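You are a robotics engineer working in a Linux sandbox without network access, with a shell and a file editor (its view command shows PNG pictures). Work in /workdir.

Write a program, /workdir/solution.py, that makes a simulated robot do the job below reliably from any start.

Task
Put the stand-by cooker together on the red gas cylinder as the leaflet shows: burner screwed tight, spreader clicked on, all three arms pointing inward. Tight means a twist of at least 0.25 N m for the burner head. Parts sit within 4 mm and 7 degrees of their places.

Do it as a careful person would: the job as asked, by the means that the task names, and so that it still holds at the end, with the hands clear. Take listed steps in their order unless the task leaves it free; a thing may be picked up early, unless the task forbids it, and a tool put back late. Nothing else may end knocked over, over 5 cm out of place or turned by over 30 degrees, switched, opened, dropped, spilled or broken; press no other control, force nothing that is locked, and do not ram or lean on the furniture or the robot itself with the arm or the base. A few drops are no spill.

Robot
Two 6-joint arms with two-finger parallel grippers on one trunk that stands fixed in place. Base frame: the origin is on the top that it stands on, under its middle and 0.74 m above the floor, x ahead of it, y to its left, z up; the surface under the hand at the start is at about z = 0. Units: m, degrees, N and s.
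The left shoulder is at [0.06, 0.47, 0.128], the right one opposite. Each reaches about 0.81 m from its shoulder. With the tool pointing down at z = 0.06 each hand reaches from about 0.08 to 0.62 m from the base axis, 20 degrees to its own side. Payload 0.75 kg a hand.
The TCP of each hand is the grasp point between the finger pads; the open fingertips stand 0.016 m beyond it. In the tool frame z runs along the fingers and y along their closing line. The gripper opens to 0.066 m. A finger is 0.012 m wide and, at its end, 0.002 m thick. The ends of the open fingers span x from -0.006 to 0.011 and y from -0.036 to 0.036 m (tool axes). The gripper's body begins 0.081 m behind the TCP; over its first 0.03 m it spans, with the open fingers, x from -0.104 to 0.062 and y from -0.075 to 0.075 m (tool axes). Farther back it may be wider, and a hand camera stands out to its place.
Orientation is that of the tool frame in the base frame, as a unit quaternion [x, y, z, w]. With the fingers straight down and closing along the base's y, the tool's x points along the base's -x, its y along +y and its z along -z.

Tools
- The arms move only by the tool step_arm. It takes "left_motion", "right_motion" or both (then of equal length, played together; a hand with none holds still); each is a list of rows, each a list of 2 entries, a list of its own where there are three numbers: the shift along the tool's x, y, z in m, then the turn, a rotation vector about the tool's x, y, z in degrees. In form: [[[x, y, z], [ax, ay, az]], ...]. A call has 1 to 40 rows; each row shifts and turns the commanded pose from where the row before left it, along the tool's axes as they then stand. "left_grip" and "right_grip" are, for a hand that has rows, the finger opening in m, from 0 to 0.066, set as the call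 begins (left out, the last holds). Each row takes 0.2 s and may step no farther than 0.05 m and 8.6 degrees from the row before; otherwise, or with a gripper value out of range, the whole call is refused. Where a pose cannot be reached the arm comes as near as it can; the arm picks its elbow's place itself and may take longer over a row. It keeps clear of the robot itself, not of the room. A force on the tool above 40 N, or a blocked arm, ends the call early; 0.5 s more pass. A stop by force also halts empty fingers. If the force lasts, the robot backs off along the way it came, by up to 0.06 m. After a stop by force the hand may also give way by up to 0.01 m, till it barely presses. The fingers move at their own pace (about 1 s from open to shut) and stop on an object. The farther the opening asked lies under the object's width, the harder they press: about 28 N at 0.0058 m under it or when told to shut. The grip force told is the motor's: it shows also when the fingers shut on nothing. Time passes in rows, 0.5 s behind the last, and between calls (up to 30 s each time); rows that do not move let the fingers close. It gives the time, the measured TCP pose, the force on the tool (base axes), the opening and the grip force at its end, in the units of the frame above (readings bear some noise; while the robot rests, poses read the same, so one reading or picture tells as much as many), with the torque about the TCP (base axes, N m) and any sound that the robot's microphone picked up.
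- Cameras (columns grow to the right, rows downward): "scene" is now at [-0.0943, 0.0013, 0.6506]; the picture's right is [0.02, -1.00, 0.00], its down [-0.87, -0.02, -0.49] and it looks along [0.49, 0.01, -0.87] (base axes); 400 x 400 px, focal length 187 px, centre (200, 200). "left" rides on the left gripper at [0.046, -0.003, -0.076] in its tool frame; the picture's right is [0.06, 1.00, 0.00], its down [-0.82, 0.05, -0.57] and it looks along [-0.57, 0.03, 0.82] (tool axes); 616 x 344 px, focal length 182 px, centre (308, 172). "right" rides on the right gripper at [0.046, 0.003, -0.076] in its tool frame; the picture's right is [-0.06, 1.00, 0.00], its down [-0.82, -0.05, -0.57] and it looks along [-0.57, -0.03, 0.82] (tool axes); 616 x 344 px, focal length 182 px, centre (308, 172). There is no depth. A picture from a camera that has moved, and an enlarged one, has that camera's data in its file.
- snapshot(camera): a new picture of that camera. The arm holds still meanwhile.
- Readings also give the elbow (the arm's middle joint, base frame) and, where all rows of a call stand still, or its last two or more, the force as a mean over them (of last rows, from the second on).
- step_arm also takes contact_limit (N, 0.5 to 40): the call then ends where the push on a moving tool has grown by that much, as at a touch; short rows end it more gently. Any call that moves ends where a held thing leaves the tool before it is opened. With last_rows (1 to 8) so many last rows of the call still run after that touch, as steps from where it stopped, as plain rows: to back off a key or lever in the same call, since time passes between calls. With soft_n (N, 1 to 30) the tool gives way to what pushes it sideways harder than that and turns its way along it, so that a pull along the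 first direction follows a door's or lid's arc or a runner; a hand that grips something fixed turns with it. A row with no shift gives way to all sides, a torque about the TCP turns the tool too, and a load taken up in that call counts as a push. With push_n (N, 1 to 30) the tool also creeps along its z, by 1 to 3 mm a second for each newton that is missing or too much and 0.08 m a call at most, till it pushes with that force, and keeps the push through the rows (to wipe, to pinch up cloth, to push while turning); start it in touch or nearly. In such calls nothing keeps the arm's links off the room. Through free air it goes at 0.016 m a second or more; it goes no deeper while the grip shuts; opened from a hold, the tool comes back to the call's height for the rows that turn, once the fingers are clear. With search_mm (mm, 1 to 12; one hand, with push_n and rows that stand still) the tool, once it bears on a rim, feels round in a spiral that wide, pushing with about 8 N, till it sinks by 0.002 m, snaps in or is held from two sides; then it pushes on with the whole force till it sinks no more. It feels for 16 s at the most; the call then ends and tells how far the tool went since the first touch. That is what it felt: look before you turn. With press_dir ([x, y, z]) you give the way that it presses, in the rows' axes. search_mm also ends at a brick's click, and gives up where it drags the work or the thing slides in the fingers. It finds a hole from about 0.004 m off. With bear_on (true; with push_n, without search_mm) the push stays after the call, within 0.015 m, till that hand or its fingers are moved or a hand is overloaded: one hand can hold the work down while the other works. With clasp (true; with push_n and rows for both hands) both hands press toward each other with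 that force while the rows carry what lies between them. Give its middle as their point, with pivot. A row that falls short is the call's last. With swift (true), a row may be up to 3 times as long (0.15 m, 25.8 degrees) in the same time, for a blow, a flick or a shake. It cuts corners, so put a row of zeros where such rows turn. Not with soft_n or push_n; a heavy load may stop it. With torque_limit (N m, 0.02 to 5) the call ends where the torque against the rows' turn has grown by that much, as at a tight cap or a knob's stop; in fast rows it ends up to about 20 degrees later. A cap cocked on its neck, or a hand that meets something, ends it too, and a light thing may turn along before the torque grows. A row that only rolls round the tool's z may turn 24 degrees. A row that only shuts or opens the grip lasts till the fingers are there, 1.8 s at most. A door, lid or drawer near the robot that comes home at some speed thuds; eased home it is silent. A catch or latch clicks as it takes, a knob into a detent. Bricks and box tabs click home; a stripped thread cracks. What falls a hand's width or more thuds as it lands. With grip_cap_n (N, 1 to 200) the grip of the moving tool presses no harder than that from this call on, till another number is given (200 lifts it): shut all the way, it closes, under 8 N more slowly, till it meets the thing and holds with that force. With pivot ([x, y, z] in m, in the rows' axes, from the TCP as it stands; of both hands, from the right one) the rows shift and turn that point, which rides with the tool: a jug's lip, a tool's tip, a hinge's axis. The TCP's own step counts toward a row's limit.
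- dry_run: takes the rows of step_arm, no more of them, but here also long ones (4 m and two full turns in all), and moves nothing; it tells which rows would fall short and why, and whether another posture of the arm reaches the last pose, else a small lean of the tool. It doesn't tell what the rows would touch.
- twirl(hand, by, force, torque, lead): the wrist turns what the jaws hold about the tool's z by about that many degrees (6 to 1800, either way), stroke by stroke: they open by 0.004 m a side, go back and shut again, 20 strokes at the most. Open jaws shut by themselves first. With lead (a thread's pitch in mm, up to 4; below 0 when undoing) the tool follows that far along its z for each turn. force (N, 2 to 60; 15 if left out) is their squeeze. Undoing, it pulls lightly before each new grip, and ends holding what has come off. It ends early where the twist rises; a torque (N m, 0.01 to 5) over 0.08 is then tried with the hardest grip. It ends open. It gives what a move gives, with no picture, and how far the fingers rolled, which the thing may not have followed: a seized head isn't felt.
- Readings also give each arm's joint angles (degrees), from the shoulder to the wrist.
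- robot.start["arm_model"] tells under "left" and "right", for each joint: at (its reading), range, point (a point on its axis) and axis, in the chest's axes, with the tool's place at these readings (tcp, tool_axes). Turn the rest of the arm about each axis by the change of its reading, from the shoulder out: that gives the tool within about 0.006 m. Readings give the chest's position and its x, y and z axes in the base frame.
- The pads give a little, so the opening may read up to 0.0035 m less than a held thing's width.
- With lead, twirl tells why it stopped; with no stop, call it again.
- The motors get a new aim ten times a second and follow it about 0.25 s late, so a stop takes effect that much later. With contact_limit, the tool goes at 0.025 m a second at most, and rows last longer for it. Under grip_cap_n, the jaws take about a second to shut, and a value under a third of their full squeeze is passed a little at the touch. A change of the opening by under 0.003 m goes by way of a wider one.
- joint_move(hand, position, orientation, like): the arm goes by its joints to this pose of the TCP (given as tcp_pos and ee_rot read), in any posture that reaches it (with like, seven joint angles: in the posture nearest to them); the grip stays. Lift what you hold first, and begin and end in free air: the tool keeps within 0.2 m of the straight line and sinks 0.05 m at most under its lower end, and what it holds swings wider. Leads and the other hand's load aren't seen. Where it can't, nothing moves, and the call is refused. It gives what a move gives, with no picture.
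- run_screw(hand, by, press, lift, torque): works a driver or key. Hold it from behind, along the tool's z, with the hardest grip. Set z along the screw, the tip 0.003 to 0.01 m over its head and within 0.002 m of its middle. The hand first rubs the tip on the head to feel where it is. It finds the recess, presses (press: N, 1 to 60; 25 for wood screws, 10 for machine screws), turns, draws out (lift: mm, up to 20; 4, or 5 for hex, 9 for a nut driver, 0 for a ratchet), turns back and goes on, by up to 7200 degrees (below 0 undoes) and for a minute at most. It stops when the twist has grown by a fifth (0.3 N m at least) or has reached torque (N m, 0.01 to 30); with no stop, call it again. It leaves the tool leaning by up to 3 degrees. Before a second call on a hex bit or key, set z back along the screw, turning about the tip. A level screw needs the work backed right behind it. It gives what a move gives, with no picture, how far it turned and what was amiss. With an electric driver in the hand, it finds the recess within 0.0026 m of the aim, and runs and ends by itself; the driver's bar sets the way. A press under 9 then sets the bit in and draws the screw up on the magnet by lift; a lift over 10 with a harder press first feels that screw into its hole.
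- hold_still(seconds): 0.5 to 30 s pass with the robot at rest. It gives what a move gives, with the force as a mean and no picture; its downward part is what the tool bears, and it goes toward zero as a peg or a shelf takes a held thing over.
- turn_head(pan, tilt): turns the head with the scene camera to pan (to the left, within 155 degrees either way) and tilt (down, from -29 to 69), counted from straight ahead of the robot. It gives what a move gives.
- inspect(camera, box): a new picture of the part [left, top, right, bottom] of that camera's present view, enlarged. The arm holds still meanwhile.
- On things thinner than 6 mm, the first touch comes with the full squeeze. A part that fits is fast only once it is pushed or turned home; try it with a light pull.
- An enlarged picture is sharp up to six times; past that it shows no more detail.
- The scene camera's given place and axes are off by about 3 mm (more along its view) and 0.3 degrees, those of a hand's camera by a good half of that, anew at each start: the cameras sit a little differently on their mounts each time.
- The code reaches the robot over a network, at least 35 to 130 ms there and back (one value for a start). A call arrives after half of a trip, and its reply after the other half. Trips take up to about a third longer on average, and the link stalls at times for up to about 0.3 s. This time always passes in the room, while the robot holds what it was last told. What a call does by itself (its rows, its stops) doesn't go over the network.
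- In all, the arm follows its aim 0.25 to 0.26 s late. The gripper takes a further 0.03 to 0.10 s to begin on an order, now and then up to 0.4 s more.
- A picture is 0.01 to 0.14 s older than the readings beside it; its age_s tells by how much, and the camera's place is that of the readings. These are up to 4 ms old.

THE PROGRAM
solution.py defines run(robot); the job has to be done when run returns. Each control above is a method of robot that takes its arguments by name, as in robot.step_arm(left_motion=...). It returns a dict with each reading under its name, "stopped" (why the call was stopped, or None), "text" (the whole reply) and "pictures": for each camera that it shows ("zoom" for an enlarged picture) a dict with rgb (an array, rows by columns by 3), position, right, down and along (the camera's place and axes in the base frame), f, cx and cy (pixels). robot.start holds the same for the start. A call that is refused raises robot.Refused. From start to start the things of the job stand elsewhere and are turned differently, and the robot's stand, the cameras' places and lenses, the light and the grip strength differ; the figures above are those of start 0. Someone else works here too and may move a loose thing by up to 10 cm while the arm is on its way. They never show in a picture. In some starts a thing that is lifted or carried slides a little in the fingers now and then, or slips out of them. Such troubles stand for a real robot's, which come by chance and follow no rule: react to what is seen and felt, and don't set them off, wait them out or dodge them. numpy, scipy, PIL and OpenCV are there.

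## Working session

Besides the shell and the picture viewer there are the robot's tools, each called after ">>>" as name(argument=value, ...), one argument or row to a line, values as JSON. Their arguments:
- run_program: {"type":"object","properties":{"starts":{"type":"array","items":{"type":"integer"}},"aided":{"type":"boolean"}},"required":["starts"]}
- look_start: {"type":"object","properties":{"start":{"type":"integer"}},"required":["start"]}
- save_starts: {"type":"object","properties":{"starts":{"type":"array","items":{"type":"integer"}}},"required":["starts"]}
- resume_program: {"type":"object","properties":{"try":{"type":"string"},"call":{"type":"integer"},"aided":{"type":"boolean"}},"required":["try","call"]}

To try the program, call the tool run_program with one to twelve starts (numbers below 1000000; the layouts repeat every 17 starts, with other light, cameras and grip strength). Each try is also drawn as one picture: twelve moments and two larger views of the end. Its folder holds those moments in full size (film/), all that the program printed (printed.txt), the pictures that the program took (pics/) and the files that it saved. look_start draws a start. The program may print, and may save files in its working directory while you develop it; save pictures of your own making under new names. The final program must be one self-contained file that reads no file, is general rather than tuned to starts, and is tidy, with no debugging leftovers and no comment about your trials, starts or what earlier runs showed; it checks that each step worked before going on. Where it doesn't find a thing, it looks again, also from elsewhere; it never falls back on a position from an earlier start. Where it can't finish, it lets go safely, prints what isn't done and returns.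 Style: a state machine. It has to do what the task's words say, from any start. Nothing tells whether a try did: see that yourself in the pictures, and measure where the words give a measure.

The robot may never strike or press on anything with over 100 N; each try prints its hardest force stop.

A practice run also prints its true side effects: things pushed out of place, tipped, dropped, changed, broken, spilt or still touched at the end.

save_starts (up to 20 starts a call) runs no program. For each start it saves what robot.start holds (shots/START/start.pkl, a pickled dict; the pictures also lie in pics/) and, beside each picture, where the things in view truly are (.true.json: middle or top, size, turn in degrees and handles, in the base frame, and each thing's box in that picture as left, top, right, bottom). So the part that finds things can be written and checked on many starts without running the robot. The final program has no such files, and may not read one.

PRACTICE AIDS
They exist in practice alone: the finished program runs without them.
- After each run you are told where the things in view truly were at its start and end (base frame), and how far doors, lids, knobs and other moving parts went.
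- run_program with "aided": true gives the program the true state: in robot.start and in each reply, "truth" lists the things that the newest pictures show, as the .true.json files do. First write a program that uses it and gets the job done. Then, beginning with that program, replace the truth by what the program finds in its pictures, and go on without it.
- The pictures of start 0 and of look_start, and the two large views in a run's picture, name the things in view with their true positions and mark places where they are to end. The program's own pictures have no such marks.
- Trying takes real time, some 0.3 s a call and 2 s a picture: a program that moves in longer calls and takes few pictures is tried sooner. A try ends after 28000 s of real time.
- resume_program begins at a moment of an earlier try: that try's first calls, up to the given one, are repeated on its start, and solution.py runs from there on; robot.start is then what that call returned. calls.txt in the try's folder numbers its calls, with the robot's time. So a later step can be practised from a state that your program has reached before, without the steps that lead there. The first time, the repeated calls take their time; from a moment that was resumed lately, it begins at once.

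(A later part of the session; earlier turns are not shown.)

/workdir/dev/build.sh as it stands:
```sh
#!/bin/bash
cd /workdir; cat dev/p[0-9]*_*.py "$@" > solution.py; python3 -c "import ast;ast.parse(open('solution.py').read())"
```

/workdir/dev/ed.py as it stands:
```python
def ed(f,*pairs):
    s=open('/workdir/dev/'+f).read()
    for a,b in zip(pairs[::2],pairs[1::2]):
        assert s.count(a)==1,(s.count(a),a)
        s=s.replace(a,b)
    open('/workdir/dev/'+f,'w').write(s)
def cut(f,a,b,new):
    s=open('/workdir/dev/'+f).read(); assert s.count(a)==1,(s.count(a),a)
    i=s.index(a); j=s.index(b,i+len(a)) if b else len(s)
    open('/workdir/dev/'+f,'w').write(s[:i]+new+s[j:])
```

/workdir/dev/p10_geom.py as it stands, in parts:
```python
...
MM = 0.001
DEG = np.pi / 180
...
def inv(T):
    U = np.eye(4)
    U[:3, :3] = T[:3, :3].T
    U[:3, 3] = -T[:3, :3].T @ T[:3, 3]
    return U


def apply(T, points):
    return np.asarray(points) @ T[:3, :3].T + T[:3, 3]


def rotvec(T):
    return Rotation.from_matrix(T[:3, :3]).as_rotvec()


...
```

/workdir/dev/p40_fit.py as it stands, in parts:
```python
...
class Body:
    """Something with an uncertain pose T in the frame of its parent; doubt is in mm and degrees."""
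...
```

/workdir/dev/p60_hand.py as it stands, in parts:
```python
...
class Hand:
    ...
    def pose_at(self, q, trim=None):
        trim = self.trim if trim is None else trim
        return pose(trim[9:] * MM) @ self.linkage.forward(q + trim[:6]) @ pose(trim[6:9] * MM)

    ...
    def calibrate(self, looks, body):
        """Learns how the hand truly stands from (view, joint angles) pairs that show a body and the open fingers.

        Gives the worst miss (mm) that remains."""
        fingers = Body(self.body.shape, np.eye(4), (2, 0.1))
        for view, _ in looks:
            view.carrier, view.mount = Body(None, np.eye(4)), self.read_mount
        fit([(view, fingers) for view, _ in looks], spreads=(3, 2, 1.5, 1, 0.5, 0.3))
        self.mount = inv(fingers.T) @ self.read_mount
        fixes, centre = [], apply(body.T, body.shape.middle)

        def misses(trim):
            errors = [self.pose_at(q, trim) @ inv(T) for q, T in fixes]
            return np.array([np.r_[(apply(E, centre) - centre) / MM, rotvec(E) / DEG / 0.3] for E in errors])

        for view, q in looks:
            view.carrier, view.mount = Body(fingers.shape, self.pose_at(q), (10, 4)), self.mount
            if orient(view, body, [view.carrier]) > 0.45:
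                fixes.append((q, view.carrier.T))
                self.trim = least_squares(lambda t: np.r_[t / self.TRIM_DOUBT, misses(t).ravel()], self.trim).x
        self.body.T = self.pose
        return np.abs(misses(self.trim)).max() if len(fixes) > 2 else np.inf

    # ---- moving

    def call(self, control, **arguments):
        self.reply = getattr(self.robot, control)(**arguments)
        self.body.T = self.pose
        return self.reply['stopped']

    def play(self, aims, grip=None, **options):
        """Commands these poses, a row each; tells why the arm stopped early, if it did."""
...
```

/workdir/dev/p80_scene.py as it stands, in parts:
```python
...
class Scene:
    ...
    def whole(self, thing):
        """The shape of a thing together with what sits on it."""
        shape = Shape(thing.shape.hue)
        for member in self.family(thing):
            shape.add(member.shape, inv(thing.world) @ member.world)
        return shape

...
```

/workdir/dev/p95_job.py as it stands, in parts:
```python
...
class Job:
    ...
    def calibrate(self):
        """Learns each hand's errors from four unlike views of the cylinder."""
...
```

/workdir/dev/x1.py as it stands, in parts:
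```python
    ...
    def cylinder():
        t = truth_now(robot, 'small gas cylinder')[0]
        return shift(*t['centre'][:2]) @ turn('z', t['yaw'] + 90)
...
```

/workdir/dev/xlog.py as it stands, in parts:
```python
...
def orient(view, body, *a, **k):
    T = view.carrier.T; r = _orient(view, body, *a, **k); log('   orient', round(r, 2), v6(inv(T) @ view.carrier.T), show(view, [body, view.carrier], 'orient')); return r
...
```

```bash
cd /workdir/dev; cat p90_moves.py; cat xlog.py xres.py lg.sh vs.py ed.py
```

```text
# ---------------------------------------------------------------------------- choosing grasps and postures

Move = namedtuple('Move', 'hand part spin grasp place')
HOVER = 0.025  # how far over its place a carried part halts


class Planner:
    """Chooses the hand, grasp and posture for each step."""

    def __init__(self, scene, hands):
        self.scene, self.hands = scene, hands
        self.shunned = []  # (hand, joint angles) where something went wrong

    def cost(self, hand, tools, weights, room, width):
        """The cost of passing through some tool poses, for many choices of each."""
        q = hand.joints_for(np.stack(tools, -3))
        cost = (strain(q) * weights).sum(-1)
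        fine = np.isfinite(cost)
        if fine.any():
            cost[fine] += crowding(room.clearance(hand.balls_at(q[fine], hand_balls(width))).min(-1))
        for other, bad in self.shunned:
            cost += (other is hand) * 2 * np.exp(-(((q[..., 0, :] - bad) / 15) ** 2).sum(-1))
        return cost

    def taking(self, hand, part, tools, room):
        backs = [tools @ shift(z=-share * part.stand_off) for share in (0.5, 1)]
        return self.cost(hand, [tools, *backs, shift(z=part.lift) @ tools], [0.5, 0.1, 0.1, 0.2], room, part.opening)

    def placing(self, hand, part, tools, room):
        """tools are the poses that would hold the part at the height of the cylinder's bottom."""
        entry, seated, over = (shift(z=z) @ tools for z in (part.entry, part.seat, part.entry + HOVER))
        return self.cost(hand, [entry, seated, over, seated @ shift(z=-part.stand_off)], [0.8, 0.2, 0.1, 0.1], room, part.parting)

    def places(self, part):
        """Where on the cylinder a part may go."""
        if not isinstance(part, Arm):
            return np.array(part.spins)
        return np.array([T for T in SOCKETS if self.scene.arm_in(T) is None])

    def move(self, part):
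        """The best way to mount a round part."""
        room, options = self.scene.room(part, floor=-0.01), []
        costs, grasps = (np.array(column) for column in zip(*part.grasps))
        spins = np.array(part.spins)
        for hand in self.hands:
            take = self.taking(hand, part, part.world @ spins @ grasps[:, None], room)
            put = self.placing(hand, part, self.scene.cylinder.resting @ spins @ grasps[:, None], room)
            options += [(costs[k] + take[k].min() + put[k].min(), Move(hand, part, spins[take[k].argmin()], grasps[k], spins[put[k].argmin()]))
                        for k in range(len(grasps))]
        return cheapest(options, f'no hand can take the {part.name} to its place')

    def onward(self, move):
        """The best place for a part as it now sits in the hand."""
        places = self.places(move.part)
        costs = self.placing(move.hand, move.part, self.scene.cylinder.resting @ places @ inv(move.part.T), self.scene.room())
        if isinstance(move.part, Arm):
            costs += 1000 * np.array([gap(T, move.place)[0] for T in places])
        return move._replace(place=cheapest(zip(costs, places), f'the {move.part.name} cannot be brought to its place'))

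    def lookout(self, move):
        """A posture near its place from which the held part leaves the cylinder in sight."""
        hand, part = move[:2]
        C, over = self.scene.cylinder.resting, shift(z=part.entry + HOVER) @ inv(part.T)
        last = hand.joints_for(C @ move.place @ over)
        if not part.aside:
            return last
        tools = C @ np.array(part.spins) @ shift(part.aside) @ over
        q = hand.joints_for(tools)
        costs = self.cost(hand, [tools], [0.3], self.scene.room(), part.parting) + np.abs(q - last) @ [3, 3, 3, 1, 1, 0.3] / 50
        return cheapest(zip(costs, q), 'the cylinder cannot be seen past the part')

    def arm_move(self):
        """The first move of the cheapest way to fill the sockets; an arm may change hands by way of a socket."""
        scene, sample = self.scene, self.scene.arms[0]
        C = scene.cylinder.resting
        arms = [scene.arm_in(T) for T in SOCKETS] + [arm for arm in scene.arms if arm.located and arm not in scene.mounted]
        spots = [C @ T @ shift(z=sample.seat) for T in SOCKETS] + [arm.world for arm in arms[3:]]
        fixed = [scene.stand] + [thing for thing in scene.others() if thing not in scene.arms]
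        costs, grasps = (np.array(column) for column in zip(*sample.grasps))
        queue, order = [(0.0, 0, frozenset(k for k, arm in enumerate(arms) if arm), None)], itertools.count(1)
        reached = {}
        while queue and frozenset(range(3)) not in reached:
            so_far, _, taken, first = heapq.heappop(queue)
            if taken in reached:
                continue
            reached[taken] = (so_far - 1000 * sum(k < 3 for k in taken), first)
            for source, hand in itertools.product(taken, self.hands):
                room = Room(fixed + [Body(sample.shape, spots[k]) for k in taken - {source}], -0.003)
                take = costs + self.taking(hand, sample, spots[source] @ grasps, room)
                for goal in set(range(3)) - taken if np.isfinite(take).any() else ():
                    total = 4 + take + self.placing(hand, sample, C @ SOCKETS[goal] @ grasps, room)
                    move = first or Move(hand, arms[source], np.eye(4), grasps[total.argmin()], SOCKETS[goal])
                    if np.isfinite(total.min()):
                        heapq.heappush(queue, (so_far + total.min(), next(order), taken - {source} | {goal}, move))
        move = cheapest(reached.values(), '')
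        if move is None:
            raise Setback('no hand can take an arm to a free socket')
        return move

    def stroke(self):
        """The best way to turn the mounted head: a hand, a grasp, and the headings at which a stroke begins and ends."""
        head, options = self.scene.head, []
        axis, headings = self.scene.cylinder.resting @ shift(z=head.seat + 0.003), np.arange(540, -540, -10)
        spins = np.array([turn('z', a) for a in headings])
        for hand, lean in itertools.product(self.hands, (0, 8, 16, 24, 32)):
            grasp = head.grasp(lean)
            tools = axis @ spins @ grasp
            costs = 0.3 * self.cost(hand, [tools, shift(z=0.03) @ tools], [1, 0.01], self.scene.room(head), head.opening)
            q = hand.joints_for(tools)
            for first, count in itertools.product(range(36), range(6, 33, 2)):
                run = slice(first, first + count + 1)
                if np.abs(np.diff(q[run], axis=0)).max() < 25:
                    options.append((costs[run].mean() + lean / 8 + 25 / count, (hand, grasp, headings[run][0], headings[run][-1])))
        return cheapest(options, 'no hand can turn the burner head')

    def views(self, hand, thing, point, distance):
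        """Postures from which a hand's camera has a point in sight: (cost, joint angles, direction), the best first."""
        tools = np.array([looking(point, distance, yaw, lean) for yaw in range(0, 360, 15) for lean in (0, 15, 30, 45)])
        q, eyes = hand.joints_for(tools), (tools @ hand.mount)[:, :3, 3]
        sights = point + np.linspace(0.3, 0.9, 8)[:, None] * (eyes - point)[:, None]
        clear = np.minimum(self.scene.room().clearance(hand.balls_at(q, hand_balls(0.066))) - 0.035,
                           self.scene.room(thing).clearance(np.pad(sights, ((0, 0), (0, 0), (0, 1)))) - 0.01)
        costs = np.where(clear > 0, strain(q), np.inf)
        return [(costs[k], q[k], unit(eyes[k] - point)) for k in np.argsort(costs) if costs[k] < 5]


def cheapest(options, complaint):
    cost, choice = min(options, key=lambda option: option[0], default=(np.inf, None))
    if not np.isfinite(cost):
        raise Setback(complaint)
    return choice




# ======== dev logging (not part of the final program)
import pickle, time, traceback, functools
np.set_printoptions(precision=1, suppress=True, linewidth=200)
LOG = None
JOB = [None]
NCALL = [0]
def log(*a):
    global LOG
    if LOG is None: LOG = open('log.txt', 'w')
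    print(*a, file=LOG, flush=True)
def v6(T): return np.r_[T[:3, 3] / MM, rotvec(T) / DEG]
NV = [0]
def show(view, bodies, name=''):
    im = cv2.resize(view.rgb, None, fx=1.3, fy=1.3, interpolation=cv2.INTER_CUBIC)
    for i, b in enumerate(bodies):
        rows = view.outline(b, [*bodies, view.carrier])
        for p in view.marks(b.world, rows)[0]:
            q = p * 1.3 - 0.5
            if np.abs(q).max() < 1e4: cv2.circle(im, (int(q[0] * 16), int(q[1] * 16)), 13, [(0, 255, 0), (0, 255, 255), (255, 0, 255), (255, 255, 0)][i % 4], -1, cv2.LINE_AA, 4)
    NV[0] += 1
    cv2.imwrite(f'v{NV[0]:03d}_{name.replace(" ", "")}.jpg', im[..., ::-1], [cv2.IMWRITE_JPEG_QUALITY, 85])
    return f'v{NV[0]:03d}'
def snap(view, name):
    sc = JOB[0].scene
    tag = show(view, [t for t in sc.things if t.located or t.parent is not None and t.parent.parent is None and not isinstance(t.parent, Thing)], name)
    pickle.dump(dict(rgb=cv2.imencode('.png', view.rgb)[1], f=view.f, c=view.centre, carrier=view.carrier.world, mount=view.mount, width=JOB[0].hand.value('width'),
                     things=[(t.world, t.located, sc.things.index(t.parent) if t.parent in sc.things else None if t.parent is None else 'hand') for t in sc.things],
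                     grasp=JOB[0].move and JOB[0].move.grasp), open(f'{tag}.pkl', 'wb'))
    return tag
def patch(cls, name):
    def deco(f):
        old = getattr(cls, name)
        @functools.wraps(old)
        def new(self, *a, **k): return f(old, self, *a, **k)
        setattr(cls, name, new)
    return deco
class Counting:
    def __init__(self, robot): self._r = robot
    def __getattr__(self, n):
        f = getattr(self._r, n)
        if n in ('start', 'Refused') or not callable(f): return f
        def g(**k):
            NCALL[0] += 1
            r = f(**k)
            if 'truth' in r:
                for t in r['truth']: TRUTH[t['name']] = t
            return r
        return g
TRUTH = {}
@patch(Hand, 'call')
def _(old, h, control, **k):
    r = old(h, control, **k)
    extra = [l for l in h.reply['text'].split('\n') if 'heard' in l or 'push' in l or 'felt' in l]
    opts = {a: b for a, b in k.items() if a in ('contact_limit', 'torque_limit', 'push_n') or 'grip' in a}
    log(f"      #{NCALL[0]} {h.name[0]} {control[:4]}{len(k.get(h.name + '_motion', []))} {opts or ''} t={h.reply['t']:.0f} p={h.pose[:3, 3] / MM} F={np.array(h.value('ft_force'))} tw={h.twist:.2f} r={h.joints[5]:.1f} w={h.value('width') / MM:.1f} {(r or '')[:90]} {extra or ''}")
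    return r
@patch(Hand, 'glide')
def _(old, h, route, *a, **k):
    q0 = h.joints; r = old(h, route, *a, **k)
    f = lambda v: ' '.join(f'{x:.2f}' for x in v)
    last = route[-2] if len(route) > 1 else q0
    log(f"        J {h.name[0]} {int(bool(r))} {int(bool(JOB[0].scene.in_hand(h)))} q {f(h.joints)} went {f(route[-1] - last)} lag {f(h.linkage.inverse(h.aim) - h.joints)} err {f(h.joints - route[-1])} mm {(h.pose - h.pose_at(route[-1]))[:3, 3] / MM}")
    return r
for _n in 'survey calibrate search choose pick carry mate lower click release check screw tighten finish recover give_up'.split():
    if hasattr(Job, _n):
        @patch(Job, _n)
        def _(old, job, *a, n=_n):
            m = job.move
            log(f"== {n} #{NCALL[0]} t={max(h.reply['t'] for h in job.hands):.0f} real={time.time() - T0[0]:.0f}" + (f" {m.hand.name} {m.part.name} grasp{v6(m.grasp)} place{v6(m.place)}" if n in ('pick', 'mate') else ''))
            try: return old(job, *a)
            except Exception as e:
                log('!!', n, repr(e) if isinstance(e, Setback) else traceback.format_exc()); raise
@patch(Scene, 'spot')
def _(old, sc, thing, camera, views):
    r = old(sc, thing, camera, views); log('  spot', thing.name, r, v6(thing.world)); return r
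_sweep = sweep
def sweep(view, shape, poses, shifts, step, *a, **k):
    t = time.time(); r = _sweep(view, shape, poses, shifts, step, *a, **k)
    log(f'     sweep {len(poses)}x{len(shifts)} {time.time() - t:.1f}s', [(round(float(m), 2), (b.T[:3, 3] / MM).round().tolist()) for m, b in r[:3]]); LASTVIEW[0] = view
    return r
LASTVIEW = [None]
_orient = orient
def orient(view, body, *a, **k):
    T = view.carrier.T; r = _orient(view, body, *a, **k); log('   orient', round(r, 2), v6(inv(T) @ view.carrier.T), show(view, [body, view.carrier], 'orient')); return r
@patch(Hand, 'calibrate')
def _(old, h, looks, body):
    r = old(h, looks, body); log('  calibrated', h.name, round(r, 1), h.trim, 'mount', v6(h.mount @ inv(h.read_mount))); return r
@patch(Scene, 'sight')
def _(old, sc, hand, thing, *a, **k):
    T = thing.world
    try: return old(sc, hand, thing, *a, **k)
    finally: log('  sight', thing.name, v6(thing.world), 'moved', (thing.world - T)[:3, 3] / MM, snap(LASTVIEW[0], 'sight_' + thing.name))
@patch(Scene, 'refine')
def _(old, sc, views, doubts, *a, **k):
    before = [t.T for t in doubts]; r = old(sc, views, doubts, *a, **k)
    log('  refine', [f'{t.name[:8]} {m:.2f} {v6(inv(B) @ t.T)}' for t, B, m in zip(doubts, before, r)], snap(views[-1], 'refine')); return r
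@patch(Scene, 'gauge')
def _(old, sc, view, part, grasp):
    T = part.T @ grasp; r = old(sc, view, part, grasp); log('  gauge', round(r, 2), v6(T), '->', v6(part.T @ grasp), snap(view, 'gauge')); return r
@patch(Scene, 'fathom')
def _(old, sc, view, part, place):
    r = old(sc, view, part, place); log('  fathom', round(r, 2), v6(inv(sc.cylinder.world @ place) @ part.world), snap(view, 'fathom')); return r
@patch(Job, 'look')
def _(old, job):
    r = old(job); log('  LOOK', r / MM, 'tilt', v6(inv(job.scene.cylinder.world @ job.move.place) @ job.move.part.world)[3:]); return r
T0 = [0]
Job.PATIENCE = 2
def run(robot):
    robot = Counting(robot)
    if 'RESUME' in globals():
        robot.start = dict(robot.start, pictures={c: robot.snapshot(camera=c)['pictures'][c] for c in ('left', 'right')})
        if 'arm_model' not in robot.start: robot.start['arm_model'] = pickle.load(open('/workdir/shots/15/start.pkl', 'rb'))['arm_model']
    T0[0] = time.time(); JOB[0] = job = Job(robot)
    for name in globals().get('RESUME', ()):
        part = getattr(job.scene, name); part.parent = job.scene.cylinder; part.expect(shift(z=part.seat), part.play); job.scene.mounted.append(part)
        job.tight |= name == 'head'
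    try: job.run()
    except Exception: log(traceback.format_exc()); print('CRASH', traceback.format_exc()[-300:])
    finally: log('END', job.undone, dict(job.setbacks), f'real={time.time() - T0[0]:.0f} calls={NCALL[0]}')
RESUME = ('shield', 'head')
#!/bin/bash
# lg.sh RUN FROMCALL TOCALL [grep -v pattern]
awk -v a=$2 -v b=$3 '{ if (match($0,/#[0-9]+/)) n=substr($0,RSTART+1,RLENGTH-1)+0; if (n>=a && n<=b) print }' /workdir/runs/$1*/log.txt | grep -Ev "${4:-^ +J |sweep|spot}" | sed -E 's/ +/ /g; s/\[ /[/g; s/ \]/]/g' | cut -c1-${W:-170}
import sys,glob
sys.path.insert(0,'/workdir/dev')
from util import *
run=sorted(glob.glob(f'/workdir/runs/{sys.argv[1]}*'))[0]
ims=[]
w=int(sys.argv[2])
for a in sys.argv[3:]:
    lo,_,hi=a.partition('-')
    for k in range(int(lo),int(hi or lo)+1):
        for f in glob.glob(f'{run}/v{k:03d}_*.jpg'):
            im=np.array(Image.open(f)); ims.append(label(cv2.resize(im,(w,int(w*im.shape[0]/im.shape[1])),interpolation=cv2.INTER_AREA),f.split('/')[-1][:-4]))
sheet(ims,'/tmp/g.png',1620)
def ed(f,*pairs):
    s=open('/workdir/dev/'+f).read()
    for a,b in zip(pairs[::2],pairs[1::2]):
        assert s.count(a)==1,(s.count(a),a)
        s=s.replace(a,b)
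    open('/workdir/dev/'+f,'w').write(s)
def cut(f,a,b,new):
    s=open('/workdir/dev/'+f).read(); assert s.count(a)==1,(s.count(a),a)
    i=s.index(a); j=s.index(b,i+len(a)) if b else len(s)
    open('/workdir/dev/'+f,'w').write(s[:i]+new+s[j:])
```

```bash
cd /workdir/dev; cat p95_job.py
```

```text
# ---------------------------------------------------------------------------- the job

class Job:
    """The state machine.  Each state is a method that gives the next state; a setback leads to recover."""

    HEAD_ANGLES = [(8, 55), (25, 50), (-10, 62)]
    DITHER = np.array([(0, 0), (0, 0), (1, 0), (-1, 0), (0, 1), (0, -1), (1.5, 1.5), (-1.5, -1.5), (1.5, -1.5), (-1.5, 1.5)]) * MM
    TIGHT, PATIENCE = 0.55, 8

    def __init__(self, robot):
        self.robot, self.scene, self.camera = robot, Scene(), HeadCamera(robot)
        self.hands = [Hand(robot, name) for name in ('right', 'left')]
        self.planner = Planner(self.scene, self.hands)
        self.hand, self.move, self.trouble = self.hands[0], None, None
        self.calibrated, self.tight, self.clicked = [], False, False
        self.setbacks = Counter()

    def run(self):
        state = self.survey
        while state:
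            try:
                state = state()
            except (Setback, self.robot.Refused) as trouble:
                print(f'{state.__name__}: {trouble}')
                self.trouble, step = trouble, (self.undone + [None])[0]
                self.setbacks[step] += 1
                state = None if state == self.give_up else self.recover if self.setbacks[step] <= self.PATIENCE else self.give_up
        print('Not done: ' + ', '.join(self.undone) if self.undone else 'The cooker is put together.')

    @property
    def undone(self):
        scene = self.scene
        steps = [('wind shield on the stud', scene.shield in scene.mounted), ('burner head on the stud', scene.head in scene.mounted),
                 ('burner head screwed tight', self.tight), ('flame spreader clicked on', scene.spreader in scene.mounted)]
        steps += [(f'arm {k + 1} in its socket', k < sum(arm in scene.mounted for arm in scene.arms)) for k in range(3)]
        return [name for name, done in steps if not done]

    # ---- getting about

    def travel(self, goal, grip=None):
        """Takes the working hand, with what it holds, through free air to a posture."""
        hand, room = self.hand, self.scene.room()
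        balls = np.vstack([hand_balls(max(hand.value('width'), grip or 0))]
                          + [np.pad(apply(part.T, part.shape.skin), ((0, 0), (0, 1))) for part in self.scene.in_hand(hand)])
        route = find_route(hand.joints, goal, lambda q: room.clearance(hand.balls_at(q, balls)))
        if hand.adrift:
            hand.resync()
        hand.follow(route, grip=grip)

    def park(self):
        if not self.hand.parked:
            self.travel(Hand.PARK)
            self.hand.parked = True

    def use(self, hand):
        if hand is not self.hand:
            self.park()
            self.hand = hand

    def withdraw(self, opening, distance):
        """Lets go and draws the hand back along its fingers."""
        self.hand.grip(opening)
        self.hand.line(self.hand.pose @ shift(z=-distance), 0.012)

    # ---- finding things

    def survey(self):
        """Seeks all loose things with the head's camera."""
        scene = self.scene
        for hand in self.hands:
            self.use(hand)
            self.park()
        for angles in self.HEAD_ANGLES:
            self.camera.face(*angles)
            tiles = [self.camera.view(points) for points in Scene.TILES]
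            for thing in scene.things:
                if thing.parent is None:
                    scene.spot(thing, self.camera, [self.camera.whole] if thing is scene.leaflet else tiles[::-1 if thing is scene.holder else 1])
            if scene.cylinder.known and scene.holder.known and scene.leaflet.known:
                break
        if not scene.cylinder.known:
            raise Setback('the cylinder was not found')
        return self.calibrate

    def calibrate(self):
        """Learns each hand's errors from four unlike views of the cylinder."""
        cylinder = self.scene.cylinder
        for hand in self.hands:
            if hand in self.calibrated:
                continue
            self.use(hand)
            options, chosen, looks = self.planner.views(hand, cylinder, apply(cylinder.T, [0, 0, 0.14]), 0.22), [], []
            for _ in range(min(4, len(options))):
                chosen.append(max(options, key=lambda o: min([np.linalg.norm(o[1] - c[1]) for c in chosen], default=0) / 30 - o[0]))
            for _, q, _ in sorted(chosen, key=lambda option: option[1][5]):
                self.travel(q, 0.066)
                looks.append((hand.view(), hand.joints))
            if len(looks) < 3 or hand.calibrate(looks, cylinder) > 4:
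                raise Setback(f'the {hand.name} hand could not be calibrated')
            self.calibrated.append(hand)
        return self.choose

    def search(self, thing):
        """Seeks a thing with the hands' cameras: first behind the cylinder, then all over the table."""
        behind = self.scene.cylinder.T[:3, 3] * 1.6 + 0.05 * UP
        for point in [behind, *itertools.product((0.45, 0.2), (0.25, 0.0, -0.2), (0.05,))]:
            options = [(o[0] + 3 * (1 - o[2][2]), (hand, o[1])) for hand in self.hands for o in self.planner.views(hand, thing, np.array(point), 0.26)]
            if options:
                hand, q = cheapest(options, '')
                self.use(hand)
                self.travel(q)
                if self.scene.spot(thing, hand, [hand.view()]):
                    return
        raise Setback(f'the {thing.name} was not found')

    # ---- the steps

    def choose(self):
        """Goes to the leaflet's first step that isn't done."""
        scene = self.scene
        if scene.held:
            return self.carry
        if scene.head in scene.mounted and not self.tight:
            return self.screw
        loose = [part for part in (scene.shield, scene.head, scene.spreader, *scene.arms) if part not in scene.mounted]
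        if not loose:
            return self.finish
        if not loose[0].located:
            self.search(loose[0].chain[-1])
        self.move = self.planner.arm_move() if loose[0] in scene.arms else self.planner.move(loose[0])
        return self.pick

    def approach(self, part, grasp, focus):
        """Brings the open fingers round a part; focus is the part, or the thing that it sits on."""
        hand = self.hand
        self.travel(hand.joints_for(part.world @ grasp @ shift(z=-part.stand_off)), part.opening)
        self.scene.sight(hand, focus)
        hand.line(part.world @ grasp @ shift(z=-part.stand_off), 0.012)
        for back in (0.022, 0.0):
            hand.line(part.world @ grasp @ shift(z=-back), contact_limit=18)
            self.behold(part, focus)
        for _ in range(2):
            if gap(hand.pose, part.world @ grasp)[0] > 2 * MM:
                hand.centre(np.zeros(3), (part.world @ grasp)[:3, 3], 1.0 * MM)
                self.behold(part, focus)

    def behold(self, part, focus):
        """Checks from close by where a part is."""
        view = self.hand.view(margin(apply(part.world, part.shape.corners), 0.025 if focus is not part else 0.008))
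        if self.scene.refine([view], {focus: (2, np.minimum(focus.sway, 1.0) + 0.3)}, (2, 1.2, 0.8, 0.5))[0] < 0.4:
            raise Lost(focus)

    def close_on(self, part):
        if not part.widths[0] < self.hand.grip(0) < part.widths[1]:
            raise Setback(f'the fingers did not get hold of the {part.name}')

    def pick(self):
        hand, part, spin, grasp, _ = self.move
        self.use(hand)
        self.approach(part, spin @ grasp, part.chain[-1])
        self.close_on(part)
        up = (part.world[:3, 2] if part.parent else UP) * part.lift
        off = inv(hand.pose) @ part.world @ spin @ grasp
        part.place(hand.pose @ pose(off[:3, 3] * [1, 0, 1], rotvec(off) * [0, 1, 0]) @ inv(grasp), hand.body)
        if part in self.scene.mounted:
            self.scene.mounted.remove(part)
        hand.line(pose(up) @ hand.pose, 0.01)
        self.gauge()
        return self.carry

    def gauge(self):
        """Checks that the part is in the fingers, and how."""
        hand, part = self.move[:2]
        if not part.widths[0] < hand.value('width') < part.widths[1]:
            raise Setback(f'the {part.name} is no longer held')
        view = hand.view(margin(apply(part.world, part.shape.corners), 0.012))
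        if self.scene.gauge(view, part, self.move.grasp) < 0.3:
            raise Setback(f'the {part.name} is not seen in the fingers')

    def holding_at(self, height):
        """The tool pose that has the held part over its place, with its foot at a height on the cylinder."""
        return self.scene.cylinder.world @ self.move.place @ shift(z=height) @ inv(self.move.part.T)

    def carry(self):
        self.use(self.move.hand)
        self.move = self.planner.onward(self.move)
        self.travel(self.planner.lookout(self.move))
        self.scene.sight(self.hand, self.scene.cylinder)
        self.travel(self.hand.joints_for(self.holding_at(self.move.part.entry + HOVER)))
        self.gauge()
        return self.mate

    @property
    def foot(self):
        """Where the held part's foot is, counted from its place and from the cylinder's bottom."""
        return (inv(self.scene.cylinder.world @ self.move.place) @ self.move.part.world)[:3, 3]

    def look(self):
        """Measures the held part against the cylinder; gives its foot."""
        hand, part, scene = self.hand, self.move.part, self.scene
        place = scene.cylinder.world @ self.move.place
        views = [hand.view(margin(apply(part.world, part.shape.corners), 0.04)), hand.view(margin(apply(place, [[0, 0, part.entry]]), 0.03))]
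        held, base = scene.refine(views, {part: (0.5, 0.5), scene.cylinder: (1.0, 0.2)})
        if base < 0.25:
            raise Lost(scene.cylinder)
        if held < 0.3:
            raise Setback(f'the {part.name} has moved in the fingers')
        return self.foot

    def mate(self):
        """Sets the part on with light pecks, till it is seen to have entered."""
        hand, part, rise = self.hand, self.move.part, 2.5 * MM
        for offset in self.DITHER:
            hand.line(self.holding_at(part.entry + 3 * rise), 0.006)
            foot = self.look()
            for _ in range(4):
                sinking = hand.slopes(part.T[:3, 3])[1]
                target = apply(self.scene.cylinder.world @ self.move.place, [*offset, part.entry]) + sinking / sinking[2] * rise
                miss = target - part.world[:3, 3]
                if np.linalg.norm(miss[:2]) < 0.5 * MM and abs(miss[2]) < 1.5 * MM:
                    break
                hand.centre(part.T[:3, 3], target, 0.3 * MM)
                foot = self.look()
            hand.dip(part.T[:3, 3], foot[2] - part.entry + 4.5 * MM)
            if self.look()[2] < part.entry - 2.2 * MM:
                return self.click if part is self.scene.spreader else self.lower
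            hand.line(shift(z=3 * rise) @ hand.pose, 0.006)
            self.gauge()
        raise Setback(f'the {part.name} would not go in')

    def lower(self):
        """Lowers the part that has entered, a little at a time."""
        hand, part, stalls = self.hand, self.move.part, 0
        while stalls < 3:
            before = self.foot[2]
            if before < part.release + 2 * MM:
                return self.release
            hand.glide(hand.straight(self.holding_at(max(before - 0.009, part.release - MM))), 0.003, pause=3)
            stalls += before - self.look()[2] < 2 * MM
        raise Setback(f'the {part.name} sticks on its way down')

    def click(self):
        hand = self.hand
        for force in (14, 19, 25):
            hand.rest(12, push_n=force, press_dir=(-UP @ hand.pose[:3, :3]).tolist())
            if re.search('snap|click', hand.reply['text']):
                return self.release
        raise Setback('the flame spreader did not click')

    def release(self):
        part, place = self.move.part, self.move.place
        height = min((inv(self.scene.cylinder.world) @ part.world)[2, 3], part.release)
        part.place(self.scene.cylinder.world @ place @ shift(z=height if part is self.scene.head else part.seat), self.scene.cylinder)
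        self.withdraw(part.parting, part.stand_off)
        return self.check

    def check(self):
        """Sees that the part sits in its place."""
        hand, part, scene = self.hand, self.move.part, self.scene
        scene.sight(hand, scene.cylinder)
        seen = scene.fathom(hand.view(margin(apply(part.world, part.shape.corners), 0.015)), part, self.move.place)
        off = inv(self.move.place) @ part.T
        if seen < 0.35:
            part.parent, part.known = None, False
            raise Setback(f'the {part.name} is not in its place')
        if np.linalg.norm(off[:2, 3]) > 3 * MM or off[2, 3] > max(part.seat, part.rests_at) + 5 * MM or angle(off[:3, 2], UP) > 6:
            raise Setback(f'the {part.name} does not sit right')
        part.expect(self.move.place @ shift(z=off[2, 3] if part is scene.head else part.seat), part.play)
        scene.mounted.append(part)
        return self.choose

    def screw(self):
        """Turns the burner head clockwise, stroke by stroke, till it resists."""
        scene, head = self.scene, self.scene.head
        hand, grasp, first, last = self.planner.stroke()
        self.use(hand)
        head.expect(turn('z', -heading(scene.cylinder.T[:3, 0])) @ shift(z=head.T[2, 3]), head.play)
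        self.approach(head, turn('z', first) @ grasp, scene.cylinder)
        for _ in range(int(2600 / (first - last)) + 1):
            self.close_on(head)
            start = hand.pose
            stopped = hand.glide(self.arc(start, last - first, 1.0), 0.03, pause=2, torque_limit=0.2)
            if stopped and 'torque' not in stopped:
                raise Setback(f'the {hand.name} hand was stopped: {stopped}')
            turned = wrap(heading(hand.pose[:3, 1]) - heading(start[:3, 1]) - (last - first) / 2) + (last - first) / 2
            head.expect(shift(z=max(head.T[2, 3] + head.pitch * turned / 360, head.seat) - head.T[2, 3]) @ head.T, head.play)
            if stopped and self.tighten():
                self.withdraw(head.opening, head.stand_off)
                self.tight = True
                return self.choose
            hand.grip(head.opening)
            hand.follow(self.arc(hand.pose, -turned, 0.0), 0.03)
            self.behold(head, scene.cylinder)
            spin = turn('z', first - heading(head.world[:3, 0]))
            hand.line(head.world @ spin @ grasp, 0.004)
        raise Setback('the burner head does not get tight')

    def arc(self, start, degrees, lead):
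        """Joint waypoints that swing the tool round the cylinder's axis."""
        C = self.scene.cylinder.world
        swings = np.linspace(0, degrees, int(abs(degrees) / 10) + 2)[1:]
        return self.hand.joints_for(np.array([C @ shift(z=lead * (self.scene.head.pitch * a / 360 - MM)) @ turn('z', a) @ inv(C) @ start for a in swings]))

    def tighten(self):
        """Turns on in small steps; tells whether the head has come tight."""
        hand, C = self.hand, self.scene.cylinder.world
        for _ in range(14):
            if hand.play([C @ turn('z', -2) @ inv(C) @ hand.aim] * 4):
                return False
            if hand.twist > self.TIGHT:
                return True
        return False

    # ---- ends and setbacks

    def finish(self):
        self.park()

    def recover(self):
        """Gets the hand clear, with its part if it still has it, and looks at everything anew."""
        hand, scene = self.hand, self.scene
        self.planner.shunned.append((hand, hand.joints))
        if isinstance(self.trouble, Lost):
            self.trouble.thing.known = False
        for part in scene.in_hand(hand):
            if not part.widths[0] < hand.value('width') < part.widths[1]:
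                part.parent, part.known = None, False
        low = hand.pose[2, 3] < 0.3 and not hand.parked
        if scene.in_hand(hand):
            if low:
                hand.glide(hand.straight(shift(z=0.045) @ hand.pose), 0.01, pause=3)
        elif low:
            hand.grip(min(0.066, max(hand.value('width') + 0.012, 0.02)))
            hand.glide(hand.straight(hand.pose @ shift(z=-0.06)), 0.01, pause=3)
        return self.survey

    def give_up(self):
        self.park()


def run(robot):
    Job(robot).run()
```

```bash
cd /workdir/dev; python3 - <<'E'
from ed import *
ed('p95_job.py',"hand.calibrate(looks, cylinder) > 4","hand.calibrate(looks, Body(self.scene.whole(cylinder), cylinder.T)) > 4")
cut('p60_hand.py',"        fixes, centre = [], apply(body.T, body.shape.middle)\n","    # ---- moving",'''        fixes, centre, self.trim = [], apply(body.T, body.shape.middle), 0 * self.trim

        def misses(trim, pairs):
            errors = [self.pose_at(q, trim) @ inv(T) for q, T in pairs]
            return np.ravel([np.r_[(apply(E, centre) - centre) / MM, rotvec(E) / DEG / 0.3] for E in errors])

        def solve(pairs):
            trim = least_squares(lambda t: np.r_[t / self.TRIM_DOUBT, misses(t, pairs)], self.trim).x
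            return np.abs(misses(trim, pairs)).max(), trim

        for view, q in looks:
            view.carrier, view.mount = Body(fingers.shape, self.pose_at(q), (10, 4)), self.mount
            if orient(view, body, [view.carrier]) > 0.45:
                fixes.append((q, view.carrier.T))
                self.trim = solve(fixes)[1]
        miss, trim = solve(fixes) if len(fixes) > 2 else (np.inf, 0 * self.trim)
        if miss > 3 and len(fixes) > 3:
            miss, trim = min(map(solve, itertools.combinations(fixes, 3)), key=lambda result: result[0])
        self.trim = trim
        self.body.T = self.pose
        return miss

''')
E
./build.sh dev/xlog.py dev/xres.py
```

```text
(no output)
```

>>> resume_program(
  try="024_start15",
  call=208,
  aided=true,
)

```text
start 15: the program ran to its end; ended at 862 s after 292 calls; force stops 0; side effects: none; picture: runs/028_start15/film.png
truly, at the start (base frame, m): small gas cylinder middle [0.227, 0.068, 0.089], turned -91.0 degrees; wind shield middle [0.102, 0.261, 0.017], turned -86.0 degrees; pot support arm middle [0.122, -0.119, 0.073], turned -89.0 degrees; pot support arm middle [0.177, -0.118, 0.073], turned -89.0 degrees; pot support arm middle [0.232, -0.117, 0.073], turned -89.0 degrees; burner head middle [0.375, 0.171, 0.032], turned 52.0 degrees; flame spreader middle [0.277, 0.246, 0.014], turned 105.0 degrees; burner board middle [0.344, 0.231, 0.011], turned -87.0 degrees; arm holder middle [0.177, -0.122, 0.026], turned -89.0 degrees; stand-by cooker leaflet middle [0.537, 0.095, 0.133], turned -90.0 degrees; fresh quail egg middle [0.2, -0.255, 0.023], turned 139.0 degrees; fresh quail egg middle [0.15, -0.255, 0.023], turned 127.0 degrees; fresh quail egg middle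 [0.2, -0.305, 0.023], turned -177.0 degrees; upper egg tier middle [0.345, -0.295, 0.01], turned -90.0 degrees; fresh quail egg middle [0.15, -0.305, 0.023], turned 49.0 degrees; pulp egg holder middle [0.175, -0.305, 0.007], turned -90.0 degrees
truly, at the end (base frame, m): small gas cylinder middle [0.226, 0.069, 0.089], turned -91.0 degrees; wind shield middle [0.227, 0.069, 0.175], turned 99.0 degrees; pot support arm middle [0.281, 0.068, 0.185], turned -1.0 degrees; pot support arm middle [0.199, 0.022, 0.185], turned -121.0 degrees; pot support arm middle [0.2, 0.116, 0.185], turned 119.0 degrees; burner head middle [0.226, 0.069, 0.192], turned -159.0 degrees; flame spreader middle [0.226, 0.069, 0.223], turned 13.0 degrees; fresh quail egg middle [0.2, -0.355, 0.023], turned -147.0 degrees; egg rack base middle [0.24, -0.51, 0.016], turned -90.0 degrees; fresh quail egg middle [0.15, -0.355, 0.023], turned 5.0 degrees; napkin middle [0.321, 0.456, 0.017], its own corners [[0.394, 0.546, 0.005], [0.231, 0.554, 0.005], [0.228, 0.359, 0.005], [0.42, 0.359, 0.031]], 43% lying open; fresh quail egg middle [0.2, -0.305, 0.023], turned -177.0 degrees; fresh quail egg middle [0.15, -0.305, 0.023], turned 49.0 degrees; washing tray middle [0.323, 0.555, 0.02], turned -90.0 degrees; pulp egg holder middle [0.175, -0.305, 0.007], turned -90.0 degrees; fresh quail egg middle [0.2, -0.255, 0.023], turned 139.0 degrees
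The cooker is put together.
```

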